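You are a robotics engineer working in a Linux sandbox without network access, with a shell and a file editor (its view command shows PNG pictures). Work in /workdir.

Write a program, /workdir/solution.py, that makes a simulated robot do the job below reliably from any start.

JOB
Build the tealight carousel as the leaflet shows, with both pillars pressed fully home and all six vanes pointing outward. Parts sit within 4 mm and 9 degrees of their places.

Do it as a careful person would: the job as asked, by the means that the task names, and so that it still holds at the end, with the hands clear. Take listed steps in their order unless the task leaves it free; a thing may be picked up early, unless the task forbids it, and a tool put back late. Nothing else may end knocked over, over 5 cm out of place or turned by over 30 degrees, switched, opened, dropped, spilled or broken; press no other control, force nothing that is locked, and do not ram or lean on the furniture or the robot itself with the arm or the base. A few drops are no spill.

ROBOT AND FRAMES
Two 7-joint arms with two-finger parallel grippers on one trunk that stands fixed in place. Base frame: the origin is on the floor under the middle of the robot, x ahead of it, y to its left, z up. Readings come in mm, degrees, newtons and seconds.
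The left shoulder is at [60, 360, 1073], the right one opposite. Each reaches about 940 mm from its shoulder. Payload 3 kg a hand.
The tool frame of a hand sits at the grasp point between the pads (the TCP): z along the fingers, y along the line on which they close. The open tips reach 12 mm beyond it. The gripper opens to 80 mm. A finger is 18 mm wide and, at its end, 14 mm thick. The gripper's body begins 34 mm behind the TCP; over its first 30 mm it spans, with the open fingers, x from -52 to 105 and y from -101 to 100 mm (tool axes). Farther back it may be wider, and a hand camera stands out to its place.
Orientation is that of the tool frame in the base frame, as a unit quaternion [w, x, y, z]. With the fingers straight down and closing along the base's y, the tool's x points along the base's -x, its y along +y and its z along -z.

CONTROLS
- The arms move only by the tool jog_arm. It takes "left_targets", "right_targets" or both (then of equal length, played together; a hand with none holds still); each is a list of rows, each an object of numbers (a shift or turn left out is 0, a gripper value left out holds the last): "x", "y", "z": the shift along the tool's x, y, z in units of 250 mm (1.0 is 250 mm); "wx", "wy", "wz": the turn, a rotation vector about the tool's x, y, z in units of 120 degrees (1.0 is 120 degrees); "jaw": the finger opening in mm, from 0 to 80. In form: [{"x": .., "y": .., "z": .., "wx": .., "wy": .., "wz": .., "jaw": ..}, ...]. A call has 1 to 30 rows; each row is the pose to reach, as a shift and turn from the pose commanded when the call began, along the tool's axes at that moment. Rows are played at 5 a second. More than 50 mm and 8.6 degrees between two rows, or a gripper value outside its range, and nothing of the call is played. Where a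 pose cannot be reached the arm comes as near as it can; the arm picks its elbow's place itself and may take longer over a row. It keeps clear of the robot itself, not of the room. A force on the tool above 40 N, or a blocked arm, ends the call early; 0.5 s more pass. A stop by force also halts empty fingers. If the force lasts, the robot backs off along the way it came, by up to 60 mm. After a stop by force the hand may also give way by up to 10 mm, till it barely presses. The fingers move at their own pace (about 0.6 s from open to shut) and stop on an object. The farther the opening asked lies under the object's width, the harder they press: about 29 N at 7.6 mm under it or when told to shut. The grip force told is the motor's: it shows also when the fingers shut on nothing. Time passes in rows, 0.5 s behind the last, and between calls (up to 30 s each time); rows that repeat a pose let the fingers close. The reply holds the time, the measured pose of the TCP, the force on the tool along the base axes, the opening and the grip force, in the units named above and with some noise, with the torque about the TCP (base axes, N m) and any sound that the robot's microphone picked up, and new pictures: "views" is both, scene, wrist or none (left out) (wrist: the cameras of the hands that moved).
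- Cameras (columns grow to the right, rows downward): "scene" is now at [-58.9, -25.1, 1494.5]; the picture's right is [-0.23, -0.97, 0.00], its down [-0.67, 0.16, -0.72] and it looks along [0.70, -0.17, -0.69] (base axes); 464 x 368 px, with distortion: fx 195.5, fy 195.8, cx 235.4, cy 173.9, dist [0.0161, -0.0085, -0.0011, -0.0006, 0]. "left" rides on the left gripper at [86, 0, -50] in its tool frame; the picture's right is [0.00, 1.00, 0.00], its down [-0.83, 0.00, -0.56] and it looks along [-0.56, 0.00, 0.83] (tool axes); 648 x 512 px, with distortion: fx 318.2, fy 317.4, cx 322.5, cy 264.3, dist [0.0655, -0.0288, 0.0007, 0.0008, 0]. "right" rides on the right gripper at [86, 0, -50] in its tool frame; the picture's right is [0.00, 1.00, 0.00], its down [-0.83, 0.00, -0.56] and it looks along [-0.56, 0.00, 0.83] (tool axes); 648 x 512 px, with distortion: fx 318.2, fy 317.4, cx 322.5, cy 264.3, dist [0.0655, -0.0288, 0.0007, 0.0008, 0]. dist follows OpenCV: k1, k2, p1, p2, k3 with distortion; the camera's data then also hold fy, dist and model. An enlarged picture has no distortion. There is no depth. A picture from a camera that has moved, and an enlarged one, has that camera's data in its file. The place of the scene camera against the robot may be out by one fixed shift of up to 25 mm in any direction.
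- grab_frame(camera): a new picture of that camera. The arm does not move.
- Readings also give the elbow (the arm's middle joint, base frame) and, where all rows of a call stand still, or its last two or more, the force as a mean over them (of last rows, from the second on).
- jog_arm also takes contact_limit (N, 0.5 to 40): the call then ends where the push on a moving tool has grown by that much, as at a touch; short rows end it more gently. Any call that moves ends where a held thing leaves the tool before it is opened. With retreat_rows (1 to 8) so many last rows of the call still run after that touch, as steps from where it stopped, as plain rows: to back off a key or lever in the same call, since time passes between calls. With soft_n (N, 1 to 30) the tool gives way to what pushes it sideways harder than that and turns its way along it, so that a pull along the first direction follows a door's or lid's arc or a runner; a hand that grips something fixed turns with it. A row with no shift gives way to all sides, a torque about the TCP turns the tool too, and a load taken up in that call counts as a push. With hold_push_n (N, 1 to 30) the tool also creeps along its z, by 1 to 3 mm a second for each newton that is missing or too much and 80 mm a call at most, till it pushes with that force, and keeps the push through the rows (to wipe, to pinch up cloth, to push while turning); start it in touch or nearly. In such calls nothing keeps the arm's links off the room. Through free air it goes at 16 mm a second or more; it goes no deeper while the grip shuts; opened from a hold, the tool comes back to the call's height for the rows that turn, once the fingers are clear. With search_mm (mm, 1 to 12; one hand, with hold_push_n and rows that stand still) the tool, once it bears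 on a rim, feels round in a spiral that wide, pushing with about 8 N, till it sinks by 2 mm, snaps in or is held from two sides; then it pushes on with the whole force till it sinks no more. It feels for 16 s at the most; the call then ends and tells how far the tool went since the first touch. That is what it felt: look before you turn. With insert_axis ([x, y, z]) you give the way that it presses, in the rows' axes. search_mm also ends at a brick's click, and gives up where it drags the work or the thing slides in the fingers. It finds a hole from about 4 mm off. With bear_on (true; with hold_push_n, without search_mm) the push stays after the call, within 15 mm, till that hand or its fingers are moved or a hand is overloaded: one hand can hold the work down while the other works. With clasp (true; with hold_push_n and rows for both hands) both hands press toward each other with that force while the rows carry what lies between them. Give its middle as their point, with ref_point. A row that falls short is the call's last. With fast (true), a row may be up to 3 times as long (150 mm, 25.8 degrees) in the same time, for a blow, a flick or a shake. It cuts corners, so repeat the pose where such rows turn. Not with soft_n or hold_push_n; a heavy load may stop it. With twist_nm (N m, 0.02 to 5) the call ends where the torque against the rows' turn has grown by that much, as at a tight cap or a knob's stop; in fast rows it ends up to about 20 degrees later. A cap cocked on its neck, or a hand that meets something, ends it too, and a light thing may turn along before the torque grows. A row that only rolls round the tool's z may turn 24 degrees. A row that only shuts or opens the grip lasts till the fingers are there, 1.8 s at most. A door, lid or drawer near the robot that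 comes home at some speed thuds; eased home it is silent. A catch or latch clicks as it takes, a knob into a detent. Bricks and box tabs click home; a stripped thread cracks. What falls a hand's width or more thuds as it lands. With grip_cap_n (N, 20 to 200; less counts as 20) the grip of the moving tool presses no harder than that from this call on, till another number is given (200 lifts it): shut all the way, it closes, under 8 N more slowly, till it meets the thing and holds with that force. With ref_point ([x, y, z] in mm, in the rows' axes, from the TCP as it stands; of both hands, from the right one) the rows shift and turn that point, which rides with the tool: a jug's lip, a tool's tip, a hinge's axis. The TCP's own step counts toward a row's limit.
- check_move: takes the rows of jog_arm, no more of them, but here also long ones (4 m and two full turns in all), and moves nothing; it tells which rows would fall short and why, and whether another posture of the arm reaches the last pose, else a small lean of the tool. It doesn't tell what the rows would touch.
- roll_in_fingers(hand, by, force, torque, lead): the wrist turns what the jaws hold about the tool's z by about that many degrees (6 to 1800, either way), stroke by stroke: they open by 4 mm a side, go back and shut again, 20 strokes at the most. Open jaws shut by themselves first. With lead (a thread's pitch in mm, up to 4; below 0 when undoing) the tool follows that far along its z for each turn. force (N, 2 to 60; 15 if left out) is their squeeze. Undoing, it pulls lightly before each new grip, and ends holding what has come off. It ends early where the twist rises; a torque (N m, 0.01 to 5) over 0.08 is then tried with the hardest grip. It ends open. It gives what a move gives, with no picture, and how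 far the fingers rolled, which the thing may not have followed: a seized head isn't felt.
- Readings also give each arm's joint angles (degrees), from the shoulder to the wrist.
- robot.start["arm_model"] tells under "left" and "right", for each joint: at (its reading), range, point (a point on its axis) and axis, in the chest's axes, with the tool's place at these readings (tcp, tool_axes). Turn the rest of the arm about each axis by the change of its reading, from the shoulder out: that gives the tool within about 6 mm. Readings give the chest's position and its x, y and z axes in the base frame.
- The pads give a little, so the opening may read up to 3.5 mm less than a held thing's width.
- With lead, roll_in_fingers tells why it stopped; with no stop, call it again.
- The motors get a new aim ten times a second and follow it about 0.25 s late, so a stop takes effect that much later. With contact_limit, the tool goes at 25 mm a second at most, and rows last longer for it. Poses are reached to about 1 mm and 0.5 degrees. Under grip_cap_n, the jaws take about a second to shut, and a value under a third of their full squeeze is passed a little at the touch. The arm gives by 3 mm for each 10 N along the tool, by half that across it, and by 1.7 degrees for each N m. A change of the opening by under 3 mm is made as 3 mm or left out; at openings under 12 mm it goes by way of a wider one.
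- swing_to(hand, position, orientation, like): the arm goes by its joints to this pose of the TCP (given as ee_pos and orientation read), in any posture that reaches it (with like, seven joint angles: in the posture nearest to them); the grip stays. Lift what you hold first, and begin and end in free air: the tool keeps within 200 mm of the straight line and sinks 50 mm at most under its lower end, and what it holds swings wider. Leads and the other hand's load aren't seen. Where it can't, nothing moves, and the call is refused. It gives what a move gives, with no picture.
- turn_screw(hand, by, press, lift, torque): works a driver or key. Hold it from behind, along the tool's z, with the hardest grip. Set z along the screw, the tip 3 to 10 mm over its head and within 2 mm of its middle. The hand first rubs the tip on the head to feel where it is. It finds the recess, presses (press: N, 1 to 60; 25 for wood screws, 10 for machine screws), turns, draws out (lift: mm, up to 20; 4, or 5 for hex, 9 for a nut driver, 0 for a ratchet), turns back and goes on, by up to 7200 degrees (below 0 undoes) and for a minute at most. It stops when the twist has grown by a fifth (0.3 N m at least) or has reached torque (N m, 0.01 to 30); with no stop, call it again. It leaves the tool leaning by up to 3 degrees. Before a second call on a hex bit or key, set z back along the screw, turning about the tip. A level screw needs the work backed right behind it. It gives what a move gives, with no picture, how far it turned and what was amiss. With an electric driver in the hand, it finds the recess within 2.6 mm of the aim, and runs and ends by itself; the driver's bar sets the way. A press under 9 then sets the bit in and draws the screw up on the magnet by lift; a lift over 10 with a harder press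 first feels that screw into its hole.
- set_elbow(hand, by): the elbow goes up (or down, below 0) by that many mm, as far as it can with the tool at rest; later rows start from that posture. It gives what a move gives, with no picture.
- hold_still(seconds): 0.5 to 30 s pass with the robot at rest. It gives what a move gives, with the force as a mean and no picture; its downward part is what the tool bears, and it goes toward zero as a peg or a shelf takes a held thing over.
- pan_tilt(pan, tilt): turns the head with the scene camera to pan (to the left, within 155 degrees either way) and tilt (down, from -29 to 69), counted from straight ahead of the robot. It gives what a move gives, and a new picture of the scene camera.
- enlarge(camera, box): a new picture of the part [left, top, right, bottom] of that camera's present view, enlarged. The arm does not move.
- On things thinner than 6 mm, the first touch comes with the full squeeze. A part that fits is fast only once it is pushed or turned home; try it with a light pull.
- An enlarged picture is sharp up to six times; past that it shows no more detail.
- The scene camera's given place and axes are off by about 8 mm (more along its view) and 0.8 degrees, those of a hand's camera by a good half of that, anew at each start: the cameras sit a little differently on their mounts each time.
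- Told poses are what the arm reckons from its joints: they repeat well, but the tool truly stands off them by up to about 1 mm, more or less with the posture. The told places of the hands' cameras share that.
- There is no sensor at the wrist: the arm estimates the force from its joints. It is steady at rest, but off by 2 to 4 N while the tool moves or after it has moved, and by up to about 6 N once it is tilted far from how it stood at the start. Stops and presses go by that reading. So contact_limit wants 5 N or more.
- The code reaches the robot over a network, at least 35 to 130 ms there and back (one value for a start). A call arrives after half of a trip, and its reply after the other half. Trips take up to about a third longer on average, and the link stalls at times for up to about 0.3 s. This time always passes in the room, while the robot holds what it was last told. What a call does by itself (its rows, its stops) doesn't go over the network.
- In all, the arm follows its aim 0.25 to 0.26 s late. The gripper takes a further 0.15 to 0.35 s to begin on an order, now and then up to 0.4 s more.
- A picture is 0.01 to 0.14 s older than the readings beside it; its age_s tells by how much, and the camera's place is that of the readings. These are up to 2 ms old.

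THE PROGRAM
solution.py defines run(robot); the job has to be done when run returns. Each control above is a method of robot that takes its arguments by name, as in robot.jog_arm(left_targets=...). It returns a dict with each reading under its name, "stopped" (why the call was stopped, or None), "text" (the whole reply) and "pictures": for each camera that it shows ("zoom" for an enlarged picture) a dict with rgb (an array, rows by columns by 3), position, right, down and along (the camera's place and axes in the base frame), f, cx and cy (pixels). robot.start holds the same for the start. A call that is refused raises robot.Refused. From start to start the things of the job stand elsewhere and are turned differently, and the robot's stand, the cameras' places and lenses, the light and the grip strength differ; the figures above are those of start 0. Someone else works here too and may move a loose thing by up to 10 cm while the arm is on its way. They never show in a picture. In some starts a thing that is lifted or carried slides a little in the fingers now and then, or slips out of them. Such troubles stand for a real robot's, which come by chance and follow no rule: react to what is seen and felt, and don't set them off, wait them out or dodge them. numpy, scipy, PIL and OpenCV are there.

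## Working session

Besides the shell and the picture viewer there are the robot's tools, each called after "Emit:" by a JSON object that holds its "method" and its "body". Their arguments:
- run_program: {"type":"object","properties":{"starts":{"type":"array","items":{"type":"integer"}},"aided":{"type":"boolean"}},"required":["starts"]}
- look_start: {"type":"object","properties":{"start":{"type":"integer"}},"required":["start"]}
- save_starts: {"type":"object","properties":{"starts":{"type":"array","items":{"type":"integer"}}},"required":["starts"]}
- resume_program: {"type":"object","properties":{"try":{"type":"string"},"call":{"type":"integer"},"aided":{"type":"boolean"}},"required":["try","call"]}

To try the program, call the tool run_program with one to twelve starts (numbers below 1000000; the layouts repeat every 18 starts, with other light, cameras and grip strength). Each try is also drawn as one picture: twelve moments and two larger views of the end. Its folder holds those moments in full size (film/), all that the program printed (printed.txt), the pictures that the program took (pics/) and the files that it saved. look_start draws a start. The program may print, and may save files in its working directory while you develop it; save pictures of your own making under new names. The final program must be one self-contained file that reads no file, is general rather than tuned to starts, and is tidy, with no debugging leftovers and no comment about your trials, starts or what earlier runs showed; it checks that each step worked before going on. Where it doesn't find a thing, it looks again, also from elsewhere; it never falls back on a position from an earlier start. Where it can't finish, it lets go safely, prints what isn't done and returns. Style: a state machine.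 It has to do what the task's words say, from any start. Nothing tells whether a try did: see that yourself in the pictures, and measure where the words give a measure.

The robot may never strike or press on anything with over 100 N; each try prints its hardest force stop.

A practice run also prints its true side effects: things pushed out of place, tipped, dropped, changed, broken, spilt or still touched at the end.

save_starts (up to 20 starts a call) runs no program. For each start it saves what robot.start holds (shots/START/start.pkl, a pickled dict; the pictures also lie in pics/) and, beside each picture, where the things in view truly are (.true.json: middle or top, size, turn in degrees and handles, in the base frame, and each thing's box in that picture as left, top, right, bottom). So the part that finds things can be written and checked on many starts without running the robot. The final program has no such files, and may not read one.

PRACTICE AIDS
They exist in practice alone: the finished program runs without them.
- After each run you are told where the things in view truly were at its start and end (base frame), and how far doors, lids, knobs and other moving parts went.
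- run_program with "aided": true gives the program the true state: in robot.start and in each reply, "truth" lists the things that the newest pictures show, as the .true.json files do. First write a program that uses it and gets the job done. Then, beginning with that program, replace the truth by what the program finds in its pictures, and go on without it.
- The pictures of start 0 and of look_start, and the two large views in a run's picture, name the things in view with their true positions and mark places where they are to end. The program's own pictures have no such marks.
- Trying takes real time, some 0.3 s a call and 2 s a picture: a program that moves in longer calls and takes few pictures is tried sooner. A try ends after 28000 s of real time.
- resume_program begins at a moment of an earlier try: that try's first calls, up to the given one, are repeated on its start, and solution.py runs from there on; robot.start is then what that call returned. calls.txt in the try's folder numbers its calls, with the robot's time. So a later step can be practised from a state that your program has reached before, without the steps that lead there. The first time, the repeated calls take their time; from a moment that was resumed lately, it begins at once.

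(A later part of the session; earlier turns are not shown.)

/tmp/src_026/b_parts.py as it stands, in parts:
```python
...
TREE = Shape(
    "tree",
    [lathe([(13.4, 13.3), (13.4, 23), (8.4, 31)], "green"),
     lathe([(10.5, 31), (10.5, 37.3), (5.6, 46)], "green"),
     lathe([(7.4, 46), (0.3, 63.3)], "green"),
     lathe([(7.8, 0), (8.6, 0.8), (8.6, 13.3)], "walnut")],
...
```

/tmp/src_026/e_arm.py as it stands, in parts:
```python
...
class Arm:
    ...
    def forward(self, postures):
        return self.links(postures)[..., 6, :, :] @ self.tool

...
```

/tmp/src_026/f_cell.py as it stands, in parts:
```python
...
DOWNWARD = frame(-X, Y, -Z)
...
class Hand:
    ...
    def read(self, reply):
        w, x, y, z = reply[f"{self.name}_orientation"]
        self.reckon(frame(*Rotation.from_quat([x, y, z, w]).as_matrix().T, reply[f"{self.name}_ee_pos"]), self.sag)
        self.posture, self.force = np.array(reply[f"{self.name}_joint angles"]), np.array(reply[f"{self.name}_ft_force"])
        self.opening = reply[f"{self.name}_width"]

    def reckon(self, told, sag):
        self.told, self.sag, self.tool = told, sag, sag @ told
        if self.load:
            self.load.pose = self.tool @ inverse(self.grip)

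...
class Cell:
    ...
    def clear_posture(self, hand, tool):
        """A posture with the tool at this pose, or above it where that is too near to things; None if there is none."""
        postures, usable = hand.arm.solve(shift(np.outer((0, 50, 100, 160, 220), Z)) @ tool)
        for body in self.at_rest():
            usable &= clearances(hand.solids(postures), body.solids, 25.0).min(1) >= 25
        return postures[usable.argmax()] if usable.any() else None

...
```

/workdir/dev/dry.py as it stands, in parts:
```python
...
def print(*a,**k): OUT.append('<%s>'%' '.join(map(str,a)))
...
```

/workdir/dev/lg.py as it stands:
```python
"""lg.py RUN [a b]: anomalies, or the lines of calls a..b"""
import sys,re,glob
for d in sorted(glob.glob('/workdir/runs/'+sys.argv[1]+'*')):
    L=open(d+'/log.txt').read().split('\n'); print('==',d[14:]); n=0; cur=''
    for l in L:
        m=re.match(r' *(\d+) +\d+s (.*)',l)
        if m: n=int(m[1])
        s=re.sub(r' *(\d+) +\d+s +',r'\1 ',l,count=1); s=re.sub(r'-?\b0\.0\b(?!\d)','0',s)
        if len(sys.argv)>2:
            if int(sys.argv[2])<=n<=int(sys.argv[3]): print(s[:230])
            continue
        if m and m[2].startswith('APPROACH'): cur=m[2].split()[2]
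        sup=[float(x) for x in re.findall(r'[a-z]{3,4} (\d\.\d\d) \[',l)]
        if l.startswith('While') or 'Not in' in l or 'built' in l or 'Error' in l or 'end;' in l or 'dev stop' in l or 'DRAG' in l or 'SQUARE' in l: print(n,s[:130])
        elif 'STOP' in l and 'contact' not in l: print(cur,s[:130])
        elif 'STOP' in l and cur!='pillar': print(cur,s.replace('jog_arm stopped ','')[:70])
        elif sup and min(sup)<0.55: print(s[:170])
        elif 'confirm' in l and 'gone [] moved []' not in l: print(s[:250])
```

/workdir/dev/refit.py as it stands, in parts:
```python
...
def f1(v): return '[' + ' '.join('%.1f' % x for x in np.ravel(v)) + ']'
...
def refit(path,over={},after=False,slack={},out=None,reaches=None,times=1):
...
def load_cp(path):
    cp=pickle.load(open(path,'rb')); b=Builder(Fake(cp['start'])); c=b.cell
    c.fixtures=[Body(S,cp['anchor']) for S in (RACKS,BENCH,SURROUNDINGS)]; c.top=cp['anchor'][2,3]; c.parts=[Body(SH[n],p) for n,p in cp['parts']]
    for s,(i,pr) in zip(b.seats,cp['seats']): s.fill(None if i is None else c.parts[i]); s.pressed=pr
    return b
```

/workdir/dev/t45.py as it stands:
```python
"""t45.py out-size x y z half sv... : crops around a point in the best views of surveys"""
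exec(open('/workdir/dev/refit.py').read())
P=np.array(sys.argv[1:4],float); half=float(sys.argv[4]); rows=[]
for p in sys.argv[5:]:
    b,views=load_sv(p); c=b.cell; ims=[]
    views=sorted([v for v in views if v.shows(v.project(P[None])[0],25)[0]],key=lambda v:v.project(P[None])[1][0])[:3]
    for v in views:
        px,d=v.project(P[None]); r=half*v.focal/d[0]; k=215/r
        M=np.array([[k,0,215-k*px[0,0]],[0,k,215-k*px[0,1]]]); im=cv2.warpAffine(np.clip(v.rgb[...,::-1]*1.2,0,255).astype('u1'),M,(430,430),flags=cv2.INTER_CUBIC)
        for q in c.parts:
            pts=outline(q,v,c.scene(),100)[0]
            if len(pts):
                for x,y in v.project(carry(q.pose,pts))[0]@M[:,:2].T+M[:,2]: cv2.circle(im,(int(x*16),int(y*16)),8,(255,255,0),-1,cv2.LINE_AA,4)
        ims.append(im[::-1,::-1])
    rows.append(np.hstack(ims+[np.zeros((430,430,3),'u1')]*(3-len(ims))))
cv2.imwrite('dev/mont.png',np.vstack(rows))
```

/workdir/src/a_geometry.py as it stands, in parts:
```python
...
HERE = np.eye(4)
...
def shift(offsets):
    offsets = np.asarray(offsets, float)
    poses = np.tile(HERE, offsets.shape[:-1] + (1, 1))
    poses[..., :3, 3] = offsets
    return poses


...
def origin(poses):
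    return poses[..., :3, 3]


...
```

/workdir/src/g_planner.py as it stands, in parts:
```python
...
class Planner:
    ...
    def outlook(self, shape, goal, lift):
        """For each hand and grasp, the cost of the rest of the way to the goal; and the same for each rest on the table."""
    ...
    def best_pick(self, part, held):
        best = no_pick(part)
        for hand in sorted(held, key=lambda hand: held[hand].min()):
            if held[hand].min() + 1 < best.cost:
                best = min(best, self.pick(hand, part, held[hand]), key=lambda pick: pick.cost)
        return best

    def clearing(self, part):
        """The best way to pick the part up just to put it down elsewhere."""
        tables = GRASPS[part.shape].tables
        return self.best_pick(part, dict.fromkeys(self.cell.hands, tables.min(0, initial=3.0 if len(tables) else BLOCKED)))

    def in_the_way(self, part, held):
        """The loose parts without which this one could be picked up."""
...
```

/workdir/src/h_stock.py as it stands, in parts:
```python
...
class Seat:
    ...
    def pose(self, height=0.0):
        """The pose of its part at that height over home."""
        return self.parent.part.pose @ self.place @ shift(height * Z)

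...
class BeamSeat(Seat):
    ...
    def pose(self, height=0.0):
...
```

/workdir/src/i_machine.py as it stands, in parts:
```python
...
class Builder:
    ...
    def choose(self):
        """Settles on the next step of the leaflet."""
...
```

```bash
cd /workdir && cat dev/hook.py; cat dev/t62.py; cat dev/t66.py; cat dev/refit.py; cat dev/ed.py; cat dev/par.sh; ls runs; ls runs/026_start6 | head -80
```

```text
# ---- dev hook: log, overlays, checkpoints ----
import pickle, time, os, base64
np.set_printoptions(precision=1, suppress=True, linewidth=220)
class DEV: most = 0; calls = 0; n = 0; t = 0; b = None; stop = None; resume = None; pics = True; t0 = time.time(); cpu = 0
def f1(v): return '[' + ' '.join('%.1f' % x for x in np.ravel(v)) + ']'
_print = print
def log(*a):
    with open('log.txt', 'a') as f: _print('%3d %4.0fs' % (DEV.calls, DEV.t), *a, file=f)
def print(*a):
    _print(DEV.calls, *a)
    with open('log.txt', 'a') as f: _print(*a, file=f)
class Proxy:
    def __init__(s, r): s._r = r; s.start = r.start; s.Refused = r.Refused
    def __getattr__(s, name):
        def f(**k):
            try: rep = getattr(s._r, name)(**k)
            except s.Refused as e:
                log('   REFUSED', name, str(e)[:120], {a: np.round(b, 2).tolist() for a, b in k.items() if a in ('position', 'orientation', 'like')}, [(h.name, f1(h.posture)) for h in DEV.b.cell.hands]); raise
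            DEV.calls += 1; dt = rep.get('t', DEV.t) - DEV.t; DEV.t = rep.get('t', DEV.t)
            if name == 'swing_to':
                c = DEV.b.cell; h = getattr(c, k['hand']); got = np.array(rep[k['hand'] + '_joint angles'])
                if np.abs(got - k['like']).max() > 4: log('   POSTURE', h.name, 'off', f1(got - k['like']))
                with open('swings.pkl', 'ab') as f_: pickle.dump(dict(call=DEV.calls, hand=h.name, a=h.posture, like=np.array(k['like']), b=got, dt=time.process_time() - DEV.cpu, t=dt, stopped=rep['stopped'], sound=rep['text'][-400:],
                    hands=[(x.posture, x.opening, x.load and x.load.shape.name, x.load and x.grip) for x in c.hands], parts=[(p.shape.name, p.pose) for p in c.at_rest()]), f_)
            DEV.cpu = time.process_time()
            for l in rep['text'].split('\n'):
                if 'leant' in l or 'fell short' in l or 'falls short' in l or 'short of' in l: log('   TEXT', name, l[:160])
            snd = [l for l in rep['text'].split('\n') if 'sound' in l.lower() or 'heard' in l.lower() or 'microphone' in l.lower()]
            if snd: log('   SOUND', name, snd[0][:100])
            if rep.get('stopped'): log('   STOP', name, rep['stopped'][:110].replace('the force on the tool changed by as much as was asked', 'contact').split(';')[0])
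            DEV.last = rep
            return rep
        return f
_fit = fit
def fit(loose, views, scene, reaches=(3.0, 1.2, 0.6), drift=None, mounts=False):
    before = {b: b.pose for b in loose}; piv = {b: b.pivot for b in loose}
    out = _fit(loose, views, scene, reaches, drift, mounts)
    if drift and DEV.b and not isinstance(reaches, tuple):
        DEV.n += 1; s = DEV.b.seat; txt = []
        for b in loose:
            txt.append('%s %.2f %s' % (b.shape.name[:4], out[0][b], f1(step_between(HERE, inverse(piv[b]) @ b.pose @ inverse(before[b]) @ piv[b]))))
            if s and b.shape is s.shape and length(origin(b.pose) - origin(s.pose())) < 120: txt[-1] += ' misfit ' + f1(s.misfit(b.pose))
        log('   m%03d' % DEV.n, ' | '.join(txt), 'drift', f1(step_between(views[-1].pose, views[-1].fitted)[:3]) if len(views) > 1 else '')
        ims = []
        for v in views:
            keep, v.pose = v.pose, v.fitted; im = np.clip(v.rgb[..., ::-1] * 1.2, 0, 255).astype('u1').copy()
            for b in loose:
                pts = outline(b, v, scene, 300)[0]
                if len(pts):
                    for x, y in v.project(carry(b.pose, pts))[0]: cv2.circle(im, (int(x * 16), int(y * 16)), 9, (255, 255, 0), -1, cv2.LINE_AA, 4)
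            v.pose = keep; im = im[::-1, ::-1].copy(); cv2.putText(im, 'm%d %s' % (DEV.n, v.hand), (4, 18), 0, 0.6, (0, 255, 255), 1); ims.append(cv2.resize(im, (648, 512)))
        cv2.imwrite('m%03d.jpg' % DEV.n, np.hstack(ims), [1, 88])
        if DEV.pics:
            pickle.dump(dict(loose=[(b.shape.name, before[b], b.grip, loose[b], b.pose) for b in loose], scene=[(b.shape.name, b.pose) for b in scene if b not in loose], reaches=reaches, drift=drift,
                views=[dict(jpg=cv2.imencode('.webp', v.rgb.astype('u1'), [cv2.IMWRITE_WEBP_QUALITY, 97])[1], f=v.focal, cx=v.middle[0], cy=v.middle[1], pose=v.pose, hand=v.hand, cast=v.cast) for v in views],
                hands=[(h.name, h.tool, h.opening) for h in DEV.b.cell.hands]), open('m%03d.pkl' % DEV.n, 'wb'))
    return out
_slide = Cell.slide
def slide(self, hand, goal, stride=20.0, **g):
    f0 = hand.force; r = _slide(self, hand, goal, stride, **g); e = step_between(goal, hand.tool)
    if r or length(e) > 1.0 or length(hand.force - f0) > 5 or stride <= 2: log('   slide', hand.name, 'off', f1(e), 'F', f1(f0), f1(hand.force))
    return r
Cell.slide = slide
_follow = Cell.follow
def follow(self, hand, way):
    for leg in way:
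        a = hand.posture; _jog = self.jog
        def jog(h, tools, **k):
            t = DEV.t; r = _jog(h, tools, **k); d = h.arm.apart(h.posture, leg[-1]); e = step_between(tools[-1], h.tool)
            with open('legs.pkl', 'ab') as f_: pickle.dump(dict(call=DEV.calls, hand=h.name, a=a, like=leg[-1], b=h.posture, rows=len(leg), t=DEV.t - t, e=e, d=d), f_)
            if d > 25 or length(e) > 2.5: log('   LEG', h.name, len(leg), 'apart %.0f' % d, f1(a), f1(leg[-1]), 'off', f1(h.posture - leg[-1]), f1(e))
            return r
        self.jog = jog
        try: _follow(self, hand, [leg])
        finally: del self.jog
Cell.follow = follow
def snapshot(b):
    c = b.cell
    return dict(start=DEV.start, hands=[(h.mount_error, h.cast) for h in c.hands], anchor=c.fixtures[0].pose, parts=[(p.shape.name, p.pose) for p in c.parts],
                seats=[(c.parts.index(s.part) if s.part else None, s.pressed) for s in b.seats], calls=DEV.calls, n=DEV.n)
def pack(v): return dict(jpg=cv2.imencode('.webp', v.rgb.astype('u1'), [cv2.IMWRITE_WEBP_QUALITY, 97])[1], f=v.focal, cx=v.middle[0], cy=v.middle[1], pose=v.pose, hand=v.hand, cast=v.cast,
                        blockers=[(b.shape.name, b.pose, [(l.corners) for l in b.shape.lumps]) for b in v.blockers])
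_confirm = Stock.confirm
def confirm(self, views):
    pickle.dump(dict(cp=snapshot(DEV.b), views=[pack(v) for v in views], held=[i for i, p in enumerate(self.cell.parts) if p.grip is not None]), open('sv%03d.pkl' % DEV.calls, 'wb'))
    before = {p: p.pose for p in self.cell.parts}; _confirm(self, views)
    if before: log('   confirm: gone', [(p.shape.name, f1(origin(q))) for p, q in before.items() if p not in self.cell.parts], 'moved', [(p.shape.name, f1(step_between(before[p], p.pose))) for p in self.cell.parts if length(origin(p.pose) - origin(before[p])) > 2])
Stock.confirm = confirm
_register = Stock.register
def register(self, hand, *parts):
    _register(self, hand, *parts); s = DEV.b.seat; at = parts[0].centre if parts else origin(s.pose()) if s else origin(hand.tool)
    log('   sag', hand.name, 'tool', f1(step_between(hand.told, hand.tool)), 'there', f1(carry(hand.sag, at)[0] - at))
Stock.register = register
_mend = Stock.mend_sag
def mend_sag(self, hands, *a):
    t = origin(hands[0].tool); _mend(self, hands, *a); d = origin(hands[0].tool) - t
    if length(d) > 0.1: log('   mend', hands[0].name, f1(d))
Stock.mend_sag = mend_sag
_search = search
def search(shape, *a, **k):
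    f = _search(shape, *a, **k)
    if f.score < 1.1 or DEV.b.stock.surveys > 1: log('   search', shape.name, 'colour %.2f edges %.2f doubt %.2f' % f[1:], f1(origin(f.pose)), 'tilt %.0f' % angle(f.pose[:3, 2], Z))
    return f
def wrap(name):
    f = getattr(Builder, name)
    def g(self):
        c = self.cell; DEV.b = self; extra = ''
        if name == 'choose' and not any(h.load for h in c.hands):
            pickle.dump(snapshot(self), open('cp%03d.pkl' % DEV.calls, 'wb'))
            if DEV.stop and DEV.stop(self): log('dev stop'); return None
        if name == 'recover' and self.mishaps > DEV.most: log('dev stop: mishaps'); return None
        p = self.plan
        if name == 'approach':
            tool = p.part.pose @ p.approach
            extra = '%s %s cost %.1f at %s tilt %.0f w %.1f skew %s part tilt %.0f' % (p.hand.name, p.part.shape.name, p.cost, f1(origin(tool)), angle(tool[:3, 2], -Z), p.width, f1(rotvec(inverse(p.grip) @ p.approach)), angle(p.part.pose[:3, 2], Z))
        if name == 'drag': extra = '%s %s cost %.1f at %s pull %s' % (p.touch.hand.name, p.touch.part.shape.name, p.cost, f1(origin(p.touch.part.pose @ p.touch.approach)), f1(p.pull))
        if name in ('insert', 'put_down', 'hand_over'): extra = '%s cost %.1f opening %.1f' % (self.hand.name, p.cost, self.hand.opening)
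        if name not in ('choose', 'single_out', 'route', 'grasp', 'release'): log(name.upper(), extra)
        try: r = f(self)
        except Mishap: raise
        except Exception:
            import traceback; log('EXC', traceback.format_exc()); raise
        if name == 'survey': log('   parts', len(c.parts), 'seated', sum(s.part is not None for s in self.seats), 'top %.1f' % c.top, f1(origin(c.fixtures[0].pose)))
        if name == 'finish':
            for q in c.parts: log('  ', q.shape.name, f1(q.centre), 'tilt %.1f yaw %.1f' % (angle(q.pose[:3, 2], Z), heading(q.pose))) if not q.seat or q.shape in (BASE, TURNTABLE, HUB) else 0
        return r
    g.__name__ = name; setattr(Builder, name, g)
for _n in 'survey choose single_out drag square_up approach grasp route put_down hand_over insert release press spin recover finish'.split(): wrap(_n)
def run(robot):
    robot = Proxy(robot); cp = DEV.resume and pickle.loads(base64.b64decode(DEV.resume))
    if cp: robot.start = cp['start']
    DEV.start = {k: v for k, v in robot.start.items() if k not in ('pictures', 'text')}
    DEV.start['pictures'] = {k: dict(p, rgb=np.zeros(p['rgb'].shape[:2] + (0,), 'u1')) for k, p in robot.start['pictures'].items()}
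    b = Builder(robot)
    if cp:
        c = b.cell; DEV.calls, DEV.n = cp['calls'], cp['n']; SH = {S.name: S for S in KIT}
        for h, (m, k) in zip(c.hands, cp['hands']): h.mount_error, h.cast = m, k
        c.fixtures = [Body(S, cp['anchor']) for S in (RACKS, BENCH, SURROUNDINGS)]; c.top = cp['anchor'][2, 3]; c.parts = [Body(SH[n], p) for n, p in cp['parts']]
        for s, (i, pr) in zip(b.seats, cp['seats']): s.fill(None if i is None else c.parts[i]); s.pressed = pr
        c.settle(); b.stock.surveys = 1; real = b.survey
        def first(): b.survey = real; return b.choose
        b.survey = first
    if 'prepare' in globals(): prepare(b)
    b.run(); print('end; real %.0f s, cpu %.0f s, mishaps %d' % (time.time() - DEV.t0, time.process_time(), b.mishaps))
exec(open('/workdir/dev/refit.py').read())
import time
for f in sys.argv[1:]:
    b=load_cp(f); c=b.cell
    for h,q in zip(c.hands,[(610,440),(610,-440)]):
        h.posture=c.clear_posture(h,shift((540,q[1],1060))@DOWNWARD); h.reckon(h.arm.forward(h.posture),HERE)
    seat=b.next_seat(); b.seat=seat
    held,lying=b.planner.outlook(seat.shape, seat.pose(), seat.depth + HOVER)
    print(f,seat.shape.name,'base',f1(origin(b.seats[0].part.pose)),'min',[round(v.min(),1) for v in held.values()])
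    for p in c.parts:
        if p.shape is seat.shape and not p.seat:
            t=time.time(); k=b.planner.best_pick(p,held); d=b.planner.drag(p,held) if k.cost>10 else None
            print('   ',f1(origin(p.pose)),'x',f1(p.pose[:3,0]*10),'z',f1(p.pose[:3,2]*10),'pick %.1f'%k.cost,k.hand and k.hand.name,k.cost<1e9 and (f1(origin(p.pose@k.approach)),k.width,f1(k.skew)),d and 'drag %.1f'%d.cost,d and d.pull is not None and f1(d.pull),'%.0fs'%(time.time()-t))
exec(open('/workdir/dev/refit.py').read())
b=load_cp(sys.argv[1]); c=b.cell; P=b.planner
for h,q in zip(c.hands,[(610,440),(610,-440)]):
    h.posture=c.clear_posture(h,shift((540,q[1],1060))@DOWNWARD); h.reckon(h.arm.forward(h.posture),HERE)
tree=max((p for p in c.parts if p.shape is TREE),key=lambda p:p.pose[0,3]); print(f1(origin(tree.pose)),f1(origin(c.fixtures[0].pose)))
G=GRASPS[TREE]
for w in (21,26.8,14.8):
  for _ in range(2):
    k=P.pick(c.left,tree,np.where(np.abs(G.widths-w)<0.1,0,500.0))
    if k.cost==np.inf: print(w,'none'); continue
    tool=tree.pose@k.approach
    S=c.fixtures[2].solids; g=clearances(joined([hand_solids(tool[None],np.array([k.opening+PLAY])),c.left.arm.solids(k.posture[None])]),S,30.)[0]
    print(w,'cost %.1f'%k.cost,f1(origin(tool)),'z',f1(tool[:3,2]*10),'x',f1(tool[:3,0]*10),'skew',f1(k.skew),'q',f1(k.posture),'gaps',f1(g),'rack',f1(clearances(hand_solids(tool[None],np.array([k.opening+PLAY])),c.fixtures[0].solids,30.)[0]))
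import glob,pickle,sys
exec('\n\n'.join(open(f).read() for f in sorted(glob.glob('/workdir/src/*.py'))))
np.set_printoptions(precision=1,suppress=True,linewidth=200)
SH={S.name:S for S in list(KIT)+[RACKS,BENCH,SURROUNDINGS]}
def f1(v): return '[' + ' '.join('%.1f' % x for x in np.ravel(v)) + ']'
def load(path,over={},after=False):
    d=pickle.load(open(path,'rb')); S=dict(SH,**over); loose={}
    for n,before,grip,sl,aft in d['loose']:
        b=Body(S[n],aft if after else before); b.grip=grip; loose[b]=sl
    scene=[Body(S[n],p) for n,p in d['scene']]+list(loose); views=[]
    for v in d['views']:
        bl=[Body(hand_shape(round(o),h!=v['hand']),t) for h,t,o in d['hands']]
        views.append(View(dict(rgb=cv2.imdecode(v['jpg'],1),f=v['f'],cx=v['cx'],cy=v['cy']),v['pose'],v['hand'],v['cast'],bl))
    return loose,views,scene,d
def refit(path,over={},after=False,slack={},out=None,reaches=None,times=1):
    loose,views,scene,d=load(path,over,after); before={b:b.pose for b in loose}; piv={b:b.pivot for b in loose}
    loose={b:slack.get(b.shape.name,s) for b,s in loose.items()}
    for _ in range(times): sup=fit(loose,views,scene,reaches or d['reaches'],d['drift'])[0]
    txt=' | '.join('%s %.2f %s'%(b.shape.name[:4],sup[b],f1(step_between(HERE,inverse(piv[b])@b.pose@inverse(before[b])@piv[b]))) for b in loose)
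    if out:
        ims=[]
        for v in views:
            v.pose=v.fitted; im=np.clip(v.rgb[...,::-1]*1.2,0,255).astype('u1').copy()
            for b in loose:
                pts=outline(b,v,scene,200)[0]
                if len(pts):
                    for x,y in v.project(carry(b.pose,pts))[0]: cv2.circle(im,(int(x*16),int(y*16)),8,(255,255,0),-1,cv2.LINE_AA,4)
            ims.append(cv2.resize(im[::-1,::-1],(648,512)))
        cv2.imwrite(out,np.hstack(ims))
    return txt,sup,loose
class Fake:
    Refused=Exception
    def __init__(s,start): s.start=start
def load_sv(path):
    d=pickle.load(open(path,'rb')); cp=d['cp']; b=Builder(Fake(cp['start'])); c=b.cell
    c.fixtures=[Body(S,cp['anchor']) for S in (RACKS,BENCH,SURROUNDINGS)]; c.top=cp['anchor'][2,3]; c.parts=[Body(SH[n],p) for n,p in cp['parts']]
    for s,(i,pr) in zip(b.seats,cp['seats']): s.fill(None if i is None else c.parts[i]); s.pressed=pr
    views=[]
    for v in d['views']:
        bl=[Body(SH[n] if n in SH else Shape(n,[Lump(x) for x in L]),p) for n,p,L in v['blockers']]
        views.append(View(dict(rgb=cv2.imdecode(v['jpg'],1),f=v['f'],cx=v['cx'],cy=v['cy']),v['pose'],v['hand'],v['cast'],bl))
    for i in d['held']: c.parts[i].grip=HERE; c.right.load=c.parts[i]
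    return b,views
def sheet(views,bodies,scene,out='/workdir/pics/m.png',cols=3):
    ims=[]
    for v in views:
        im=np.clip(v.rgb[...,::-1]*1.1,0,255).astype('u1').copy()
        for b in bodies:
            pts=outline(b,v,scene,120)[0]
            if len(pts):
                for x,y in v.project(carry(b.pose,pts))[0]: cv2.circle(im,(int(x*16),int(y*16)),6,(255,255,0),-1,cv2.LINE_AA,4)
        ims.append(cv2.resize(im[::-1,::-1],(648,512)))
    ims+=[ims[0]*0]*(-len(ims)%cols)
    cv2.imwrite(out,np.vstack([np.hstack(ims[i:i+cols]) for i in range(0,len(ims),cols)]))
def load_cp(path):
    cp=pickle.load(open(path,'rb')); b=Builder(Fake(cp['start'])); c=b.cell
    c.fixtures=[Body(S,cp['anchor']) for S in (RACKS,BENCH,SURROUNDINGS)]; c.top=cp['anchor'][2,3]; c.parts=[Body(SH[n],p) for n,p in cp['parts']]
    for s,(i,pr) in zip(b.seats,cp['seats']): s.fill(None if i is None else c.parts[i]); s.pressed=pr
    return b
def sub(f,a,b):
    f=f if '/' in f else [p for p in __import__('glob').glob('/workdir/src/'+f+'_*.py')][0]
    t=open(f).read(); assert t.count(a)==1,(f,a,t.count(a)); open(f,'w').write(t.replace(a,b))
#!/bin/bash
# par.sh script "args A" "args B"
export OMP_NUM_THREADS=1 OPENBLAS_NUM_THREADS=1; cd /workdir
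python3 $1 $2 > dev/a.log 2>&1 & python3 $1 $3 > dev/b.log 2>&1; wait; cat dev/a.log dev/b.log | sed 's/np.float..//g' | cut -c1-${W:-900}
024_start13
024_start14
024_start15
024_start16
024_start17
024_start3
024_start4
024_start5
024_start8
024_start9
025_start0
025_start10
025_start11
025_start12
025_start14
025_start15
025_start16
025_start2
025_start4
025_start6
026_start0
026_start11
026_start12
026_start14
026_start15
026_start16
026_start2
026_start4
026_start6
026_start9
calls.txt
cp031.pkl
cp064.pkl
cp097.pkl
cp129.pkl
cp162.pkl
cp194.pkl
cp243.pkl
cp275.pkl
cp288.pkl
cp321.pkl
cp355.pkl
cp388.pkl
cp424.pkl
cp460.pkl
cp492.pkl
cp525.pkl
film
film.png
legs.pkl
log.txt
m001.jpg
m001.pkl
m002.jpg
m002.pkl
m003.jpg
m003.pkl
m004.jpg
m004.pkl
m005.jpg
m005.pkl
m006.jpg
m006.pkl
m007.jpg
m007.pkl
m008.jpg
m008.pkl
m009.jpg
m009.pkl
m010.jpg
m010.pkl
m011.jpg
m011.pkl
m012.jpg
m012.pkl
m013.jpg
m013.pkl
m014.jpg
m014.pkl
m015.jpg
m015.pkl
m016.jpg
m016.pkl
m017.jpg
m017.pkl
m018.jpg
m018.pkl
m019.jpg
m019.pkl
m020.jpg
m020.pkl
m021.jpg
m021.pkl
m022.jpg
m022.pkl
m023.jpg
m023.pkl
m024.jpg
m024.pkl
m025.jpg
m025.pkl
m026.jpg
m026.pkl
m027.jpg
m027.pkl
m028.jpg
m028.pkl
m029.jpg
m029.pkl
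m030.jpg
```

```bash
cd /workdir && cat > dev/t67.py <<'E'
exec(open('/workdir/dev/refit.py').read())
import time
for f in sys.argv[1:]:
  for rep in range(3):
    b=load_cp(f); c=b.cell
    for h,q in zip(c.hands,[(610,440),(610,-440)]):
        h.posture=c.clear_posture(h,shift((540,q[1],1060))@DOWNWARD); h.reckon(h.arm.forward(h.posture),HERE)
    t=time.time()
    try:
        s=b.choose()
        if s.__name__=='single_out': s=s()
        p=b.plan
        if s.__name__=='drag': p=p.touch
        print(f,b.seat.shape.name,s.__name__,p and (p.part.shape.name,f1(origin(p.part.pose)),'cost %.1f'%p.cost,p.hand.name,p.width,f1(p.skew)),'%.0fs'%(time.time()-t),flush=True)
    except Mishap as m: print(f,'mishap',m,'%.0fs'%(time.time()-t),flush=True)
E
W=300 dev/par.sh dev/t67.py runs/026_start6/cp288.pkl runs/026_start6/cp194.pkl; python3 dev/lg.py 026_start6 150 330 | cut -c1-220 | grep -v "sag\|slide" | head -70
```

```text
runs/026_start6/cp288.pkl mishap there is no way to get at a tree 5s
runs/026_start6/cp288.pkl mishap there is no way to get at a tree 5s
runs/026_start6/cp288.pkl mishap there is no way to get at a tree 4s
runs/026_start6/cp194.pkl tree approach ('tree', '[748.7 68.0 740.5]', 'cost 2.7', 'right', (21.0), '[8.5 0.0 0.0]') 6s
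runs/026_start6/cp194.pkl tree approach ('tree', '[748.7 68.0 740.5]', 'cost 2.7', 'right', (21.0), '[13.3 0.0 0.0]') 5s
runs/026_start6/cp194.pkl tree approach ('tree', '[748.7 68.0 740.5]', 'cost 2.7', 'right', (21.0), '[7.2 0.0 0.0]') 5s
== 026_start6
152 mend right [1.7 0.4 -1.8]
152 m018 base 0.82 [0.4 0.7 -0.2 0 0 -0.5] | teal 0.82 [1.1 0 -0.9 -0.1 0.3 0] misfit [1.2 29.1 0.2] drift [-0.1 -0.3 -1.0]
156 mend right [-0.6 2.4 0]
156 m019 base 0.76 [-0.6 1.6 0 0 0 0.2] | teal 0.88 [0.3 0.2 -0.1 0.3 -0.2 -0.1] misfit [0.6 8.5 0.3] drift [-0.2 0.1 -0.7]
162 m020 base 0.83 [0.7 0.7 0 0 0 0] | teal 0.95 [0.8 -0.1 0 -0.1 -0.3 -0.3] misfit [0.5 0 0.2] drift [0.1 0.4 -0.9]
162 APPROACH right turntable cost 0.7 at [858.8 -150.5 912.0] tilt 22 w 5.6 skew [0 0 0] part tilt 29
167 m021 turn 0.97 [0.1 0.7 -0.2 0.1 0 0.2] drift 
172 m022 turn 0.96 [0.1 -0.1 1.0 0.1 -0.2 0] drift 
172 INSERT right cost 0.3 opening 5.4
174 LEG right 10 apart 34 [1.3 49.6 11.1 58.9 8.8 66.0 -26.6] [1.6 46.0 3.2 56.4 12.3 81.3 -102.0] off [-9.9 1.6 17.9 0.1 -12.8 -0.6 5.3] [0.1 0.4 -0.4 0.2 0.1 -0.2]
184 m023 base 0.77 [0.2 0.1 0 0 0 -0.2] | turn 0.90 [0.1 0 -0.1 -0.1 -0.1 0] misfit [2.2 46.3 1.0] drift [0.3 -0.2 0.1]
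188 m024 base 0.80 [0 0.2 0 0 0 0.1] | turn 0.92 [0 0 0 0 0 0] misfit [0.4 24.8 0] drift [0.3 -0.1 0.2]
194 m025 base 0.82 [0 0.3 0.1 0 0 -0.1] | turn 0.96 [0.4 0 0 -0.1 0.1 -0.1] misfit [0.2 -0.1 0.1] drift [0.4 0.1 0.1]
194 APPROACH left tree cost 13.0 at [904.8 101.8 795.9] tilt 33 w 14.8 skew [-27.2 0 0] part tilt 0
197 LEG left 10 apart 28 [55.9 44.4 -17.2 78.8 29.3 14.3 18.4] [20.7 47.7 -2.6 79.7 -7.3 20.2 -38.2] off [7.5 0.4 -9.3 0.1 13.7 0.1 -7.9] [0 1.9 2.5 0.1 -0.1 0.4]
201 m026 tree 0.79 [0.9 -0.6 0.2 0.4 -0.1 0.2] drift 
206 m027 tree 0.62 [0 0 0 0 0 0] drift 
206 PUT_DOWN left cost 6.3 opening 12.2
209 SOUND jog_arm heard: thud, thud
209 STOP jog_arm stopped in row 9 (left hand): the held thing left the tool
While in state 'put_down': the left hand has lost its load.
209 RECOVER 
209 SURVEY 
224 LEG left 13 apart 38 [13.3 26.7 12.8 87.3 -8.4 59.2 -64.6] [14.3 30.9 3.7 82.1 -5.7 52.4 -167.0] off [-14.8 2.3 19.6 -0.9 -13.2 2.0 6.6] [0 -0.2 -0.3 0.2 0.3 -0.2]
232 LEG right 5 apart 29 [11.3 9.7 -14.3 109.6 3.1 61.0 -8.3] [-7.9 39.5 -1.6 65.2 1.0 75.4 10.6] off [9.5 1.3 -15.1 -0.7 9.9 0.9 -4.2] [0.2 0.2 0.5 -0.2 0.2 -0.2]
240 LEG right 12 apart 29 [2.4 33.6 2.7 73.4 -2.4 73.4 7.4] [9.0 39.9 1.6 62.9 -1.0 77.1 -75.0] off [-9.6 0.7 15.2 0.5 -9.9 0 4.3] [0.2 -0.3 1.0 0.3 -0.3 0]
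243 confirm: gone [] moved []
243 search tree colour 0.45 edges 0.91 doubt 0.12 [690.1 -93.6 758.1] tilt 102
243 parts 20 seated 6 top 740.2 [795.0 -26.1 740.2]
243 APPROACH right tree cost 2.5 at [746.2 69.5 781.0] tilt 23 w 21.0 skew [11.4 0 0] part tilt 1
245 LEG left 12 apart 23 [23.4 53.3 -6.6 39.9 5.0 87.2 -60.3] [-8.5 -9.7 -1.0 131.3 -0.2 58.4 -9.3] off [24.3 -1.0 -23.4 0.4 -4.6 -0.2 3.6] [-1.3 -0.3 -2.2 -0.3 0 0]
249 m028 tree 0.93 [-0.9 -0.1 0.1 -0.1 -0.2 -0.3] drift 
254 m029 tree 0.85 [0.5 -0.9 0.7 -6.9 0.5 -0.1] drift 
254 INSERT right cost 0.5 opening 20.2
265 m030 turn 0.95 [-0.6 -0.2 0.2 -0.1 0.1 0.1] | tree 0.77 [-1.0 0 0.7 -0.1 0.7 0] misfit [1.6 31.2 1.1] drift [-0.3 -0.3 -0.1]
269 m031 turn 0.94 [-0.1 0.2 0 0 0 0.1] | tree 0.74 [0.1 0 -0.1 0 0.1 0] misfit [0.4 9.6 0.4] drift [-0.3 -0.1 -0.2]
275 m032 turn 0.93 [0.4 -0.1 0 0.2 -1.2 -1.3] | tree 0.84 [0 0 0 -0.9 -1.9 -0.2] misfit [0.3 0.6 0.7] drift [-0.2 -0.2 -0.3]
275 SPIN 
281 m033 turn 0.91 [-0.1 0.1 0.1 0 0 0.2] drift 
288 m034 turn 0.94 [1.1 -1.7 0.2 0.1 1.6 2.1] drift 
While in state 'choose': there is no way to get at a tree.
288 RECOVER 
288 SURVEY 
289 LEG left 9 apart 25 [19.9 54.6 11.3 59.5 29.9 49.4 -103.9] [17.5 34.2 6.2 81.1 13.8 56.9 -41.6] off [9.7 -0.1 -12.7 0.2 8.5 0.9 -4.2] [-0.4 0.3 -0.6 -0.2 -0.3 0.1]
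304 LEG left 12 apart 34 [15.1 30.3 10.4 81.2 -7.1 61.6 -79.6] [13.4 37.1 4.1 72.1 -4.1 56.0 -174.7] off [-11.4 1.8 16.5 -0.7 -12.1 1.5 5.6] [0 0.8 -0.1 -0.1 0.3 0.1]
311 LEG right 5 apart 32 [16.0 10.1 -21.2 109.4 4.0 61.4 16.8] [-5.0 35.4 -0.9 71.8 0.6 72.7 -9.9] off [12.0 1.3 -17.6 -0.1 11.1 0.7 -5.7] [-0.2 -0.3 0.3 0.2 -0.1 0.3]
321 confirm: gone [] moved []
321 parts 20 seated 7 top 740.2 [795.0 -26.1 740.2]
While in state 'choose': there is no way to get at a tree.
321 RECOVER 
321 SURVEY 
322 LEG left 12 apart 25 [28.0 34.1 -7.7 72.9 4.2 73.0 -76.8] [12.6 14.7 1.4 102.2 -0.4 63.1 3.9] off [20.2 1.0 -22.4 0 7.1 0.2 -4.6] [0 0.2 0.1 -0.3 0 0]
```

```bash
cd /workdir && cat > dev/t68.py <<'E'
exec(open('/workdir/dev/refit.py').read())
import time
b=load_cp(sys.argv[1]); c=b.cell; P=b.planner
for h,q in zip(c.hands,[(610,440),(610,-440)]):
    h.posture=c.clear_posture(h,shift((540,q[1],1060))@DOWNWARD); h.reckon(h.arm.forward(h.posture),HERE)
b.choose(); held=b.outlook[0]
print([ (h.name,f1(v)) for h,v in held.items()])
for p in c.parts: print(p.shape.name,f1(origin(p.pose)),f1(p.pose[:3,2]*10),bool(p.seat))
tree=[p for p in c.parts if p.shape is TREE and not p.seat][0]
for _ in range(2): print(P.best_pick(tree,held).cost)
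w=P.in_the_way(tree,held); print([(p.shape.name,f1(origin(p.pose)),P.clearing(p).cost) for p in w])
c.parts=[p for p in c.parts if p is tree or p.seat]
for _ in range(2): k=P.best_pick(tree,held); print(k.cost,k.hand and k.hand.name,k.hand and f1(origin(tree.pose@k.approach)))
E
python3 dev/t68.py runs/026_start6/cp288.pkl; ls runs/026_start6/sv*; python3 dev/t45.py 690 -93 758 90 runs/026_start6/sv321.pkl
```

```text
[('left', '[3.7 3.7 3.8 3.8 3.9 3.9 4.0 4.0 4.1 4.2 10.8 10.8 10.8 10.8 10.9 10.9 11.4 11.4 124.0 124.0 4.2 11.2 12.3 12.3 122.3 120.7 107.9 108.6 5.0 4.4 4.8 4.3]'), ('right', '[3.7 3.7 3.8 3.8 1.1 3.9 1.2 0.8 1.1 1.0 1.3 1.6 1.3 8.0 2.0 8.1 8.6 8.6 121.5 121.2 1.9 1.6 2.6 9.5 125.5 123.5 111.6 109.4 9.4 7.2 8.4 7.2]')]
base [810.7 -263.8 740.4] [0.1 0.0 10.0] True
pillar [750.3 -25.8 764.0] [-0.0 0.0 10.0] False
pillar [690.1 -25.8 764.0] [-0.0 0.0 10.0] False
turntable [812.0 -265.2 744.2] [0.1 -0.0 10.0] True
hub [612.0 33.6 739.8] [-0.2 -0.0 10.0] False
tealight [751.3 -222.6 764.5] [0.3 -0.2 10.0] True
tealight [873.2 -224.9 764.6] [0.1 -0.2 10.0] True
tealight [748.9 -302.3 764.8] [0.3 -0.2 10.0] True
tealight [870.5 -305.8 765.0] [0.2 0.0 10.0] True
finial [562.0 -49.7 739.8] [0.1 0.1 10.0] False
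finial [738.1 -106.4 739.8] [-0.0 -0.1 10.0] False
vane [796.7 -608.6 745.6] [-8.1 5.8 1.1] False
vane [678.6 -467.4 745.4] [9.7 -2.1 1.3] False
vane [723.7 -411.0 765.7] [-0.1 -0.6 10.0] False
vane [598.0 -347.4 744.8] [4.8 8.7 1.3] False
vane [879.2 -411.3 766.2] [0.0 -0.7 10.0] False
vane [620.0 -410.8 765.9] [-0.1 -0.6 10.0] False
beam [595.5 -241.2 740.1] [-0.3 0.0 10.0] False
tree [841.9 -264.9 771.1] [0.2 -0.1 10.0] True
tree [690.1 -93.6 758.1] [9.8 0.7 -2.1] False
117.75466772950021
117.75515022341544
[('pillar', '[690.1 -25.8 764.0]', inf)]
4.950159504388733 left [707.8 -92.2 760.2]
4.950159504388733 left [707.8 -92.2 760.2]
runs/026_start6/sv031.pkl
runs/026_start6/sv243.pkl
runs/026_start6/sv321.pkl
runs/026_start6/sv355.pkl
runs/026_start6/sv388.pkl
runs/026_start6/sv424.pkl
runs/026_start6/sv460.pkl
runs/026_start6/sv492.pkl
runs/026_start6/sv525.pkl
```

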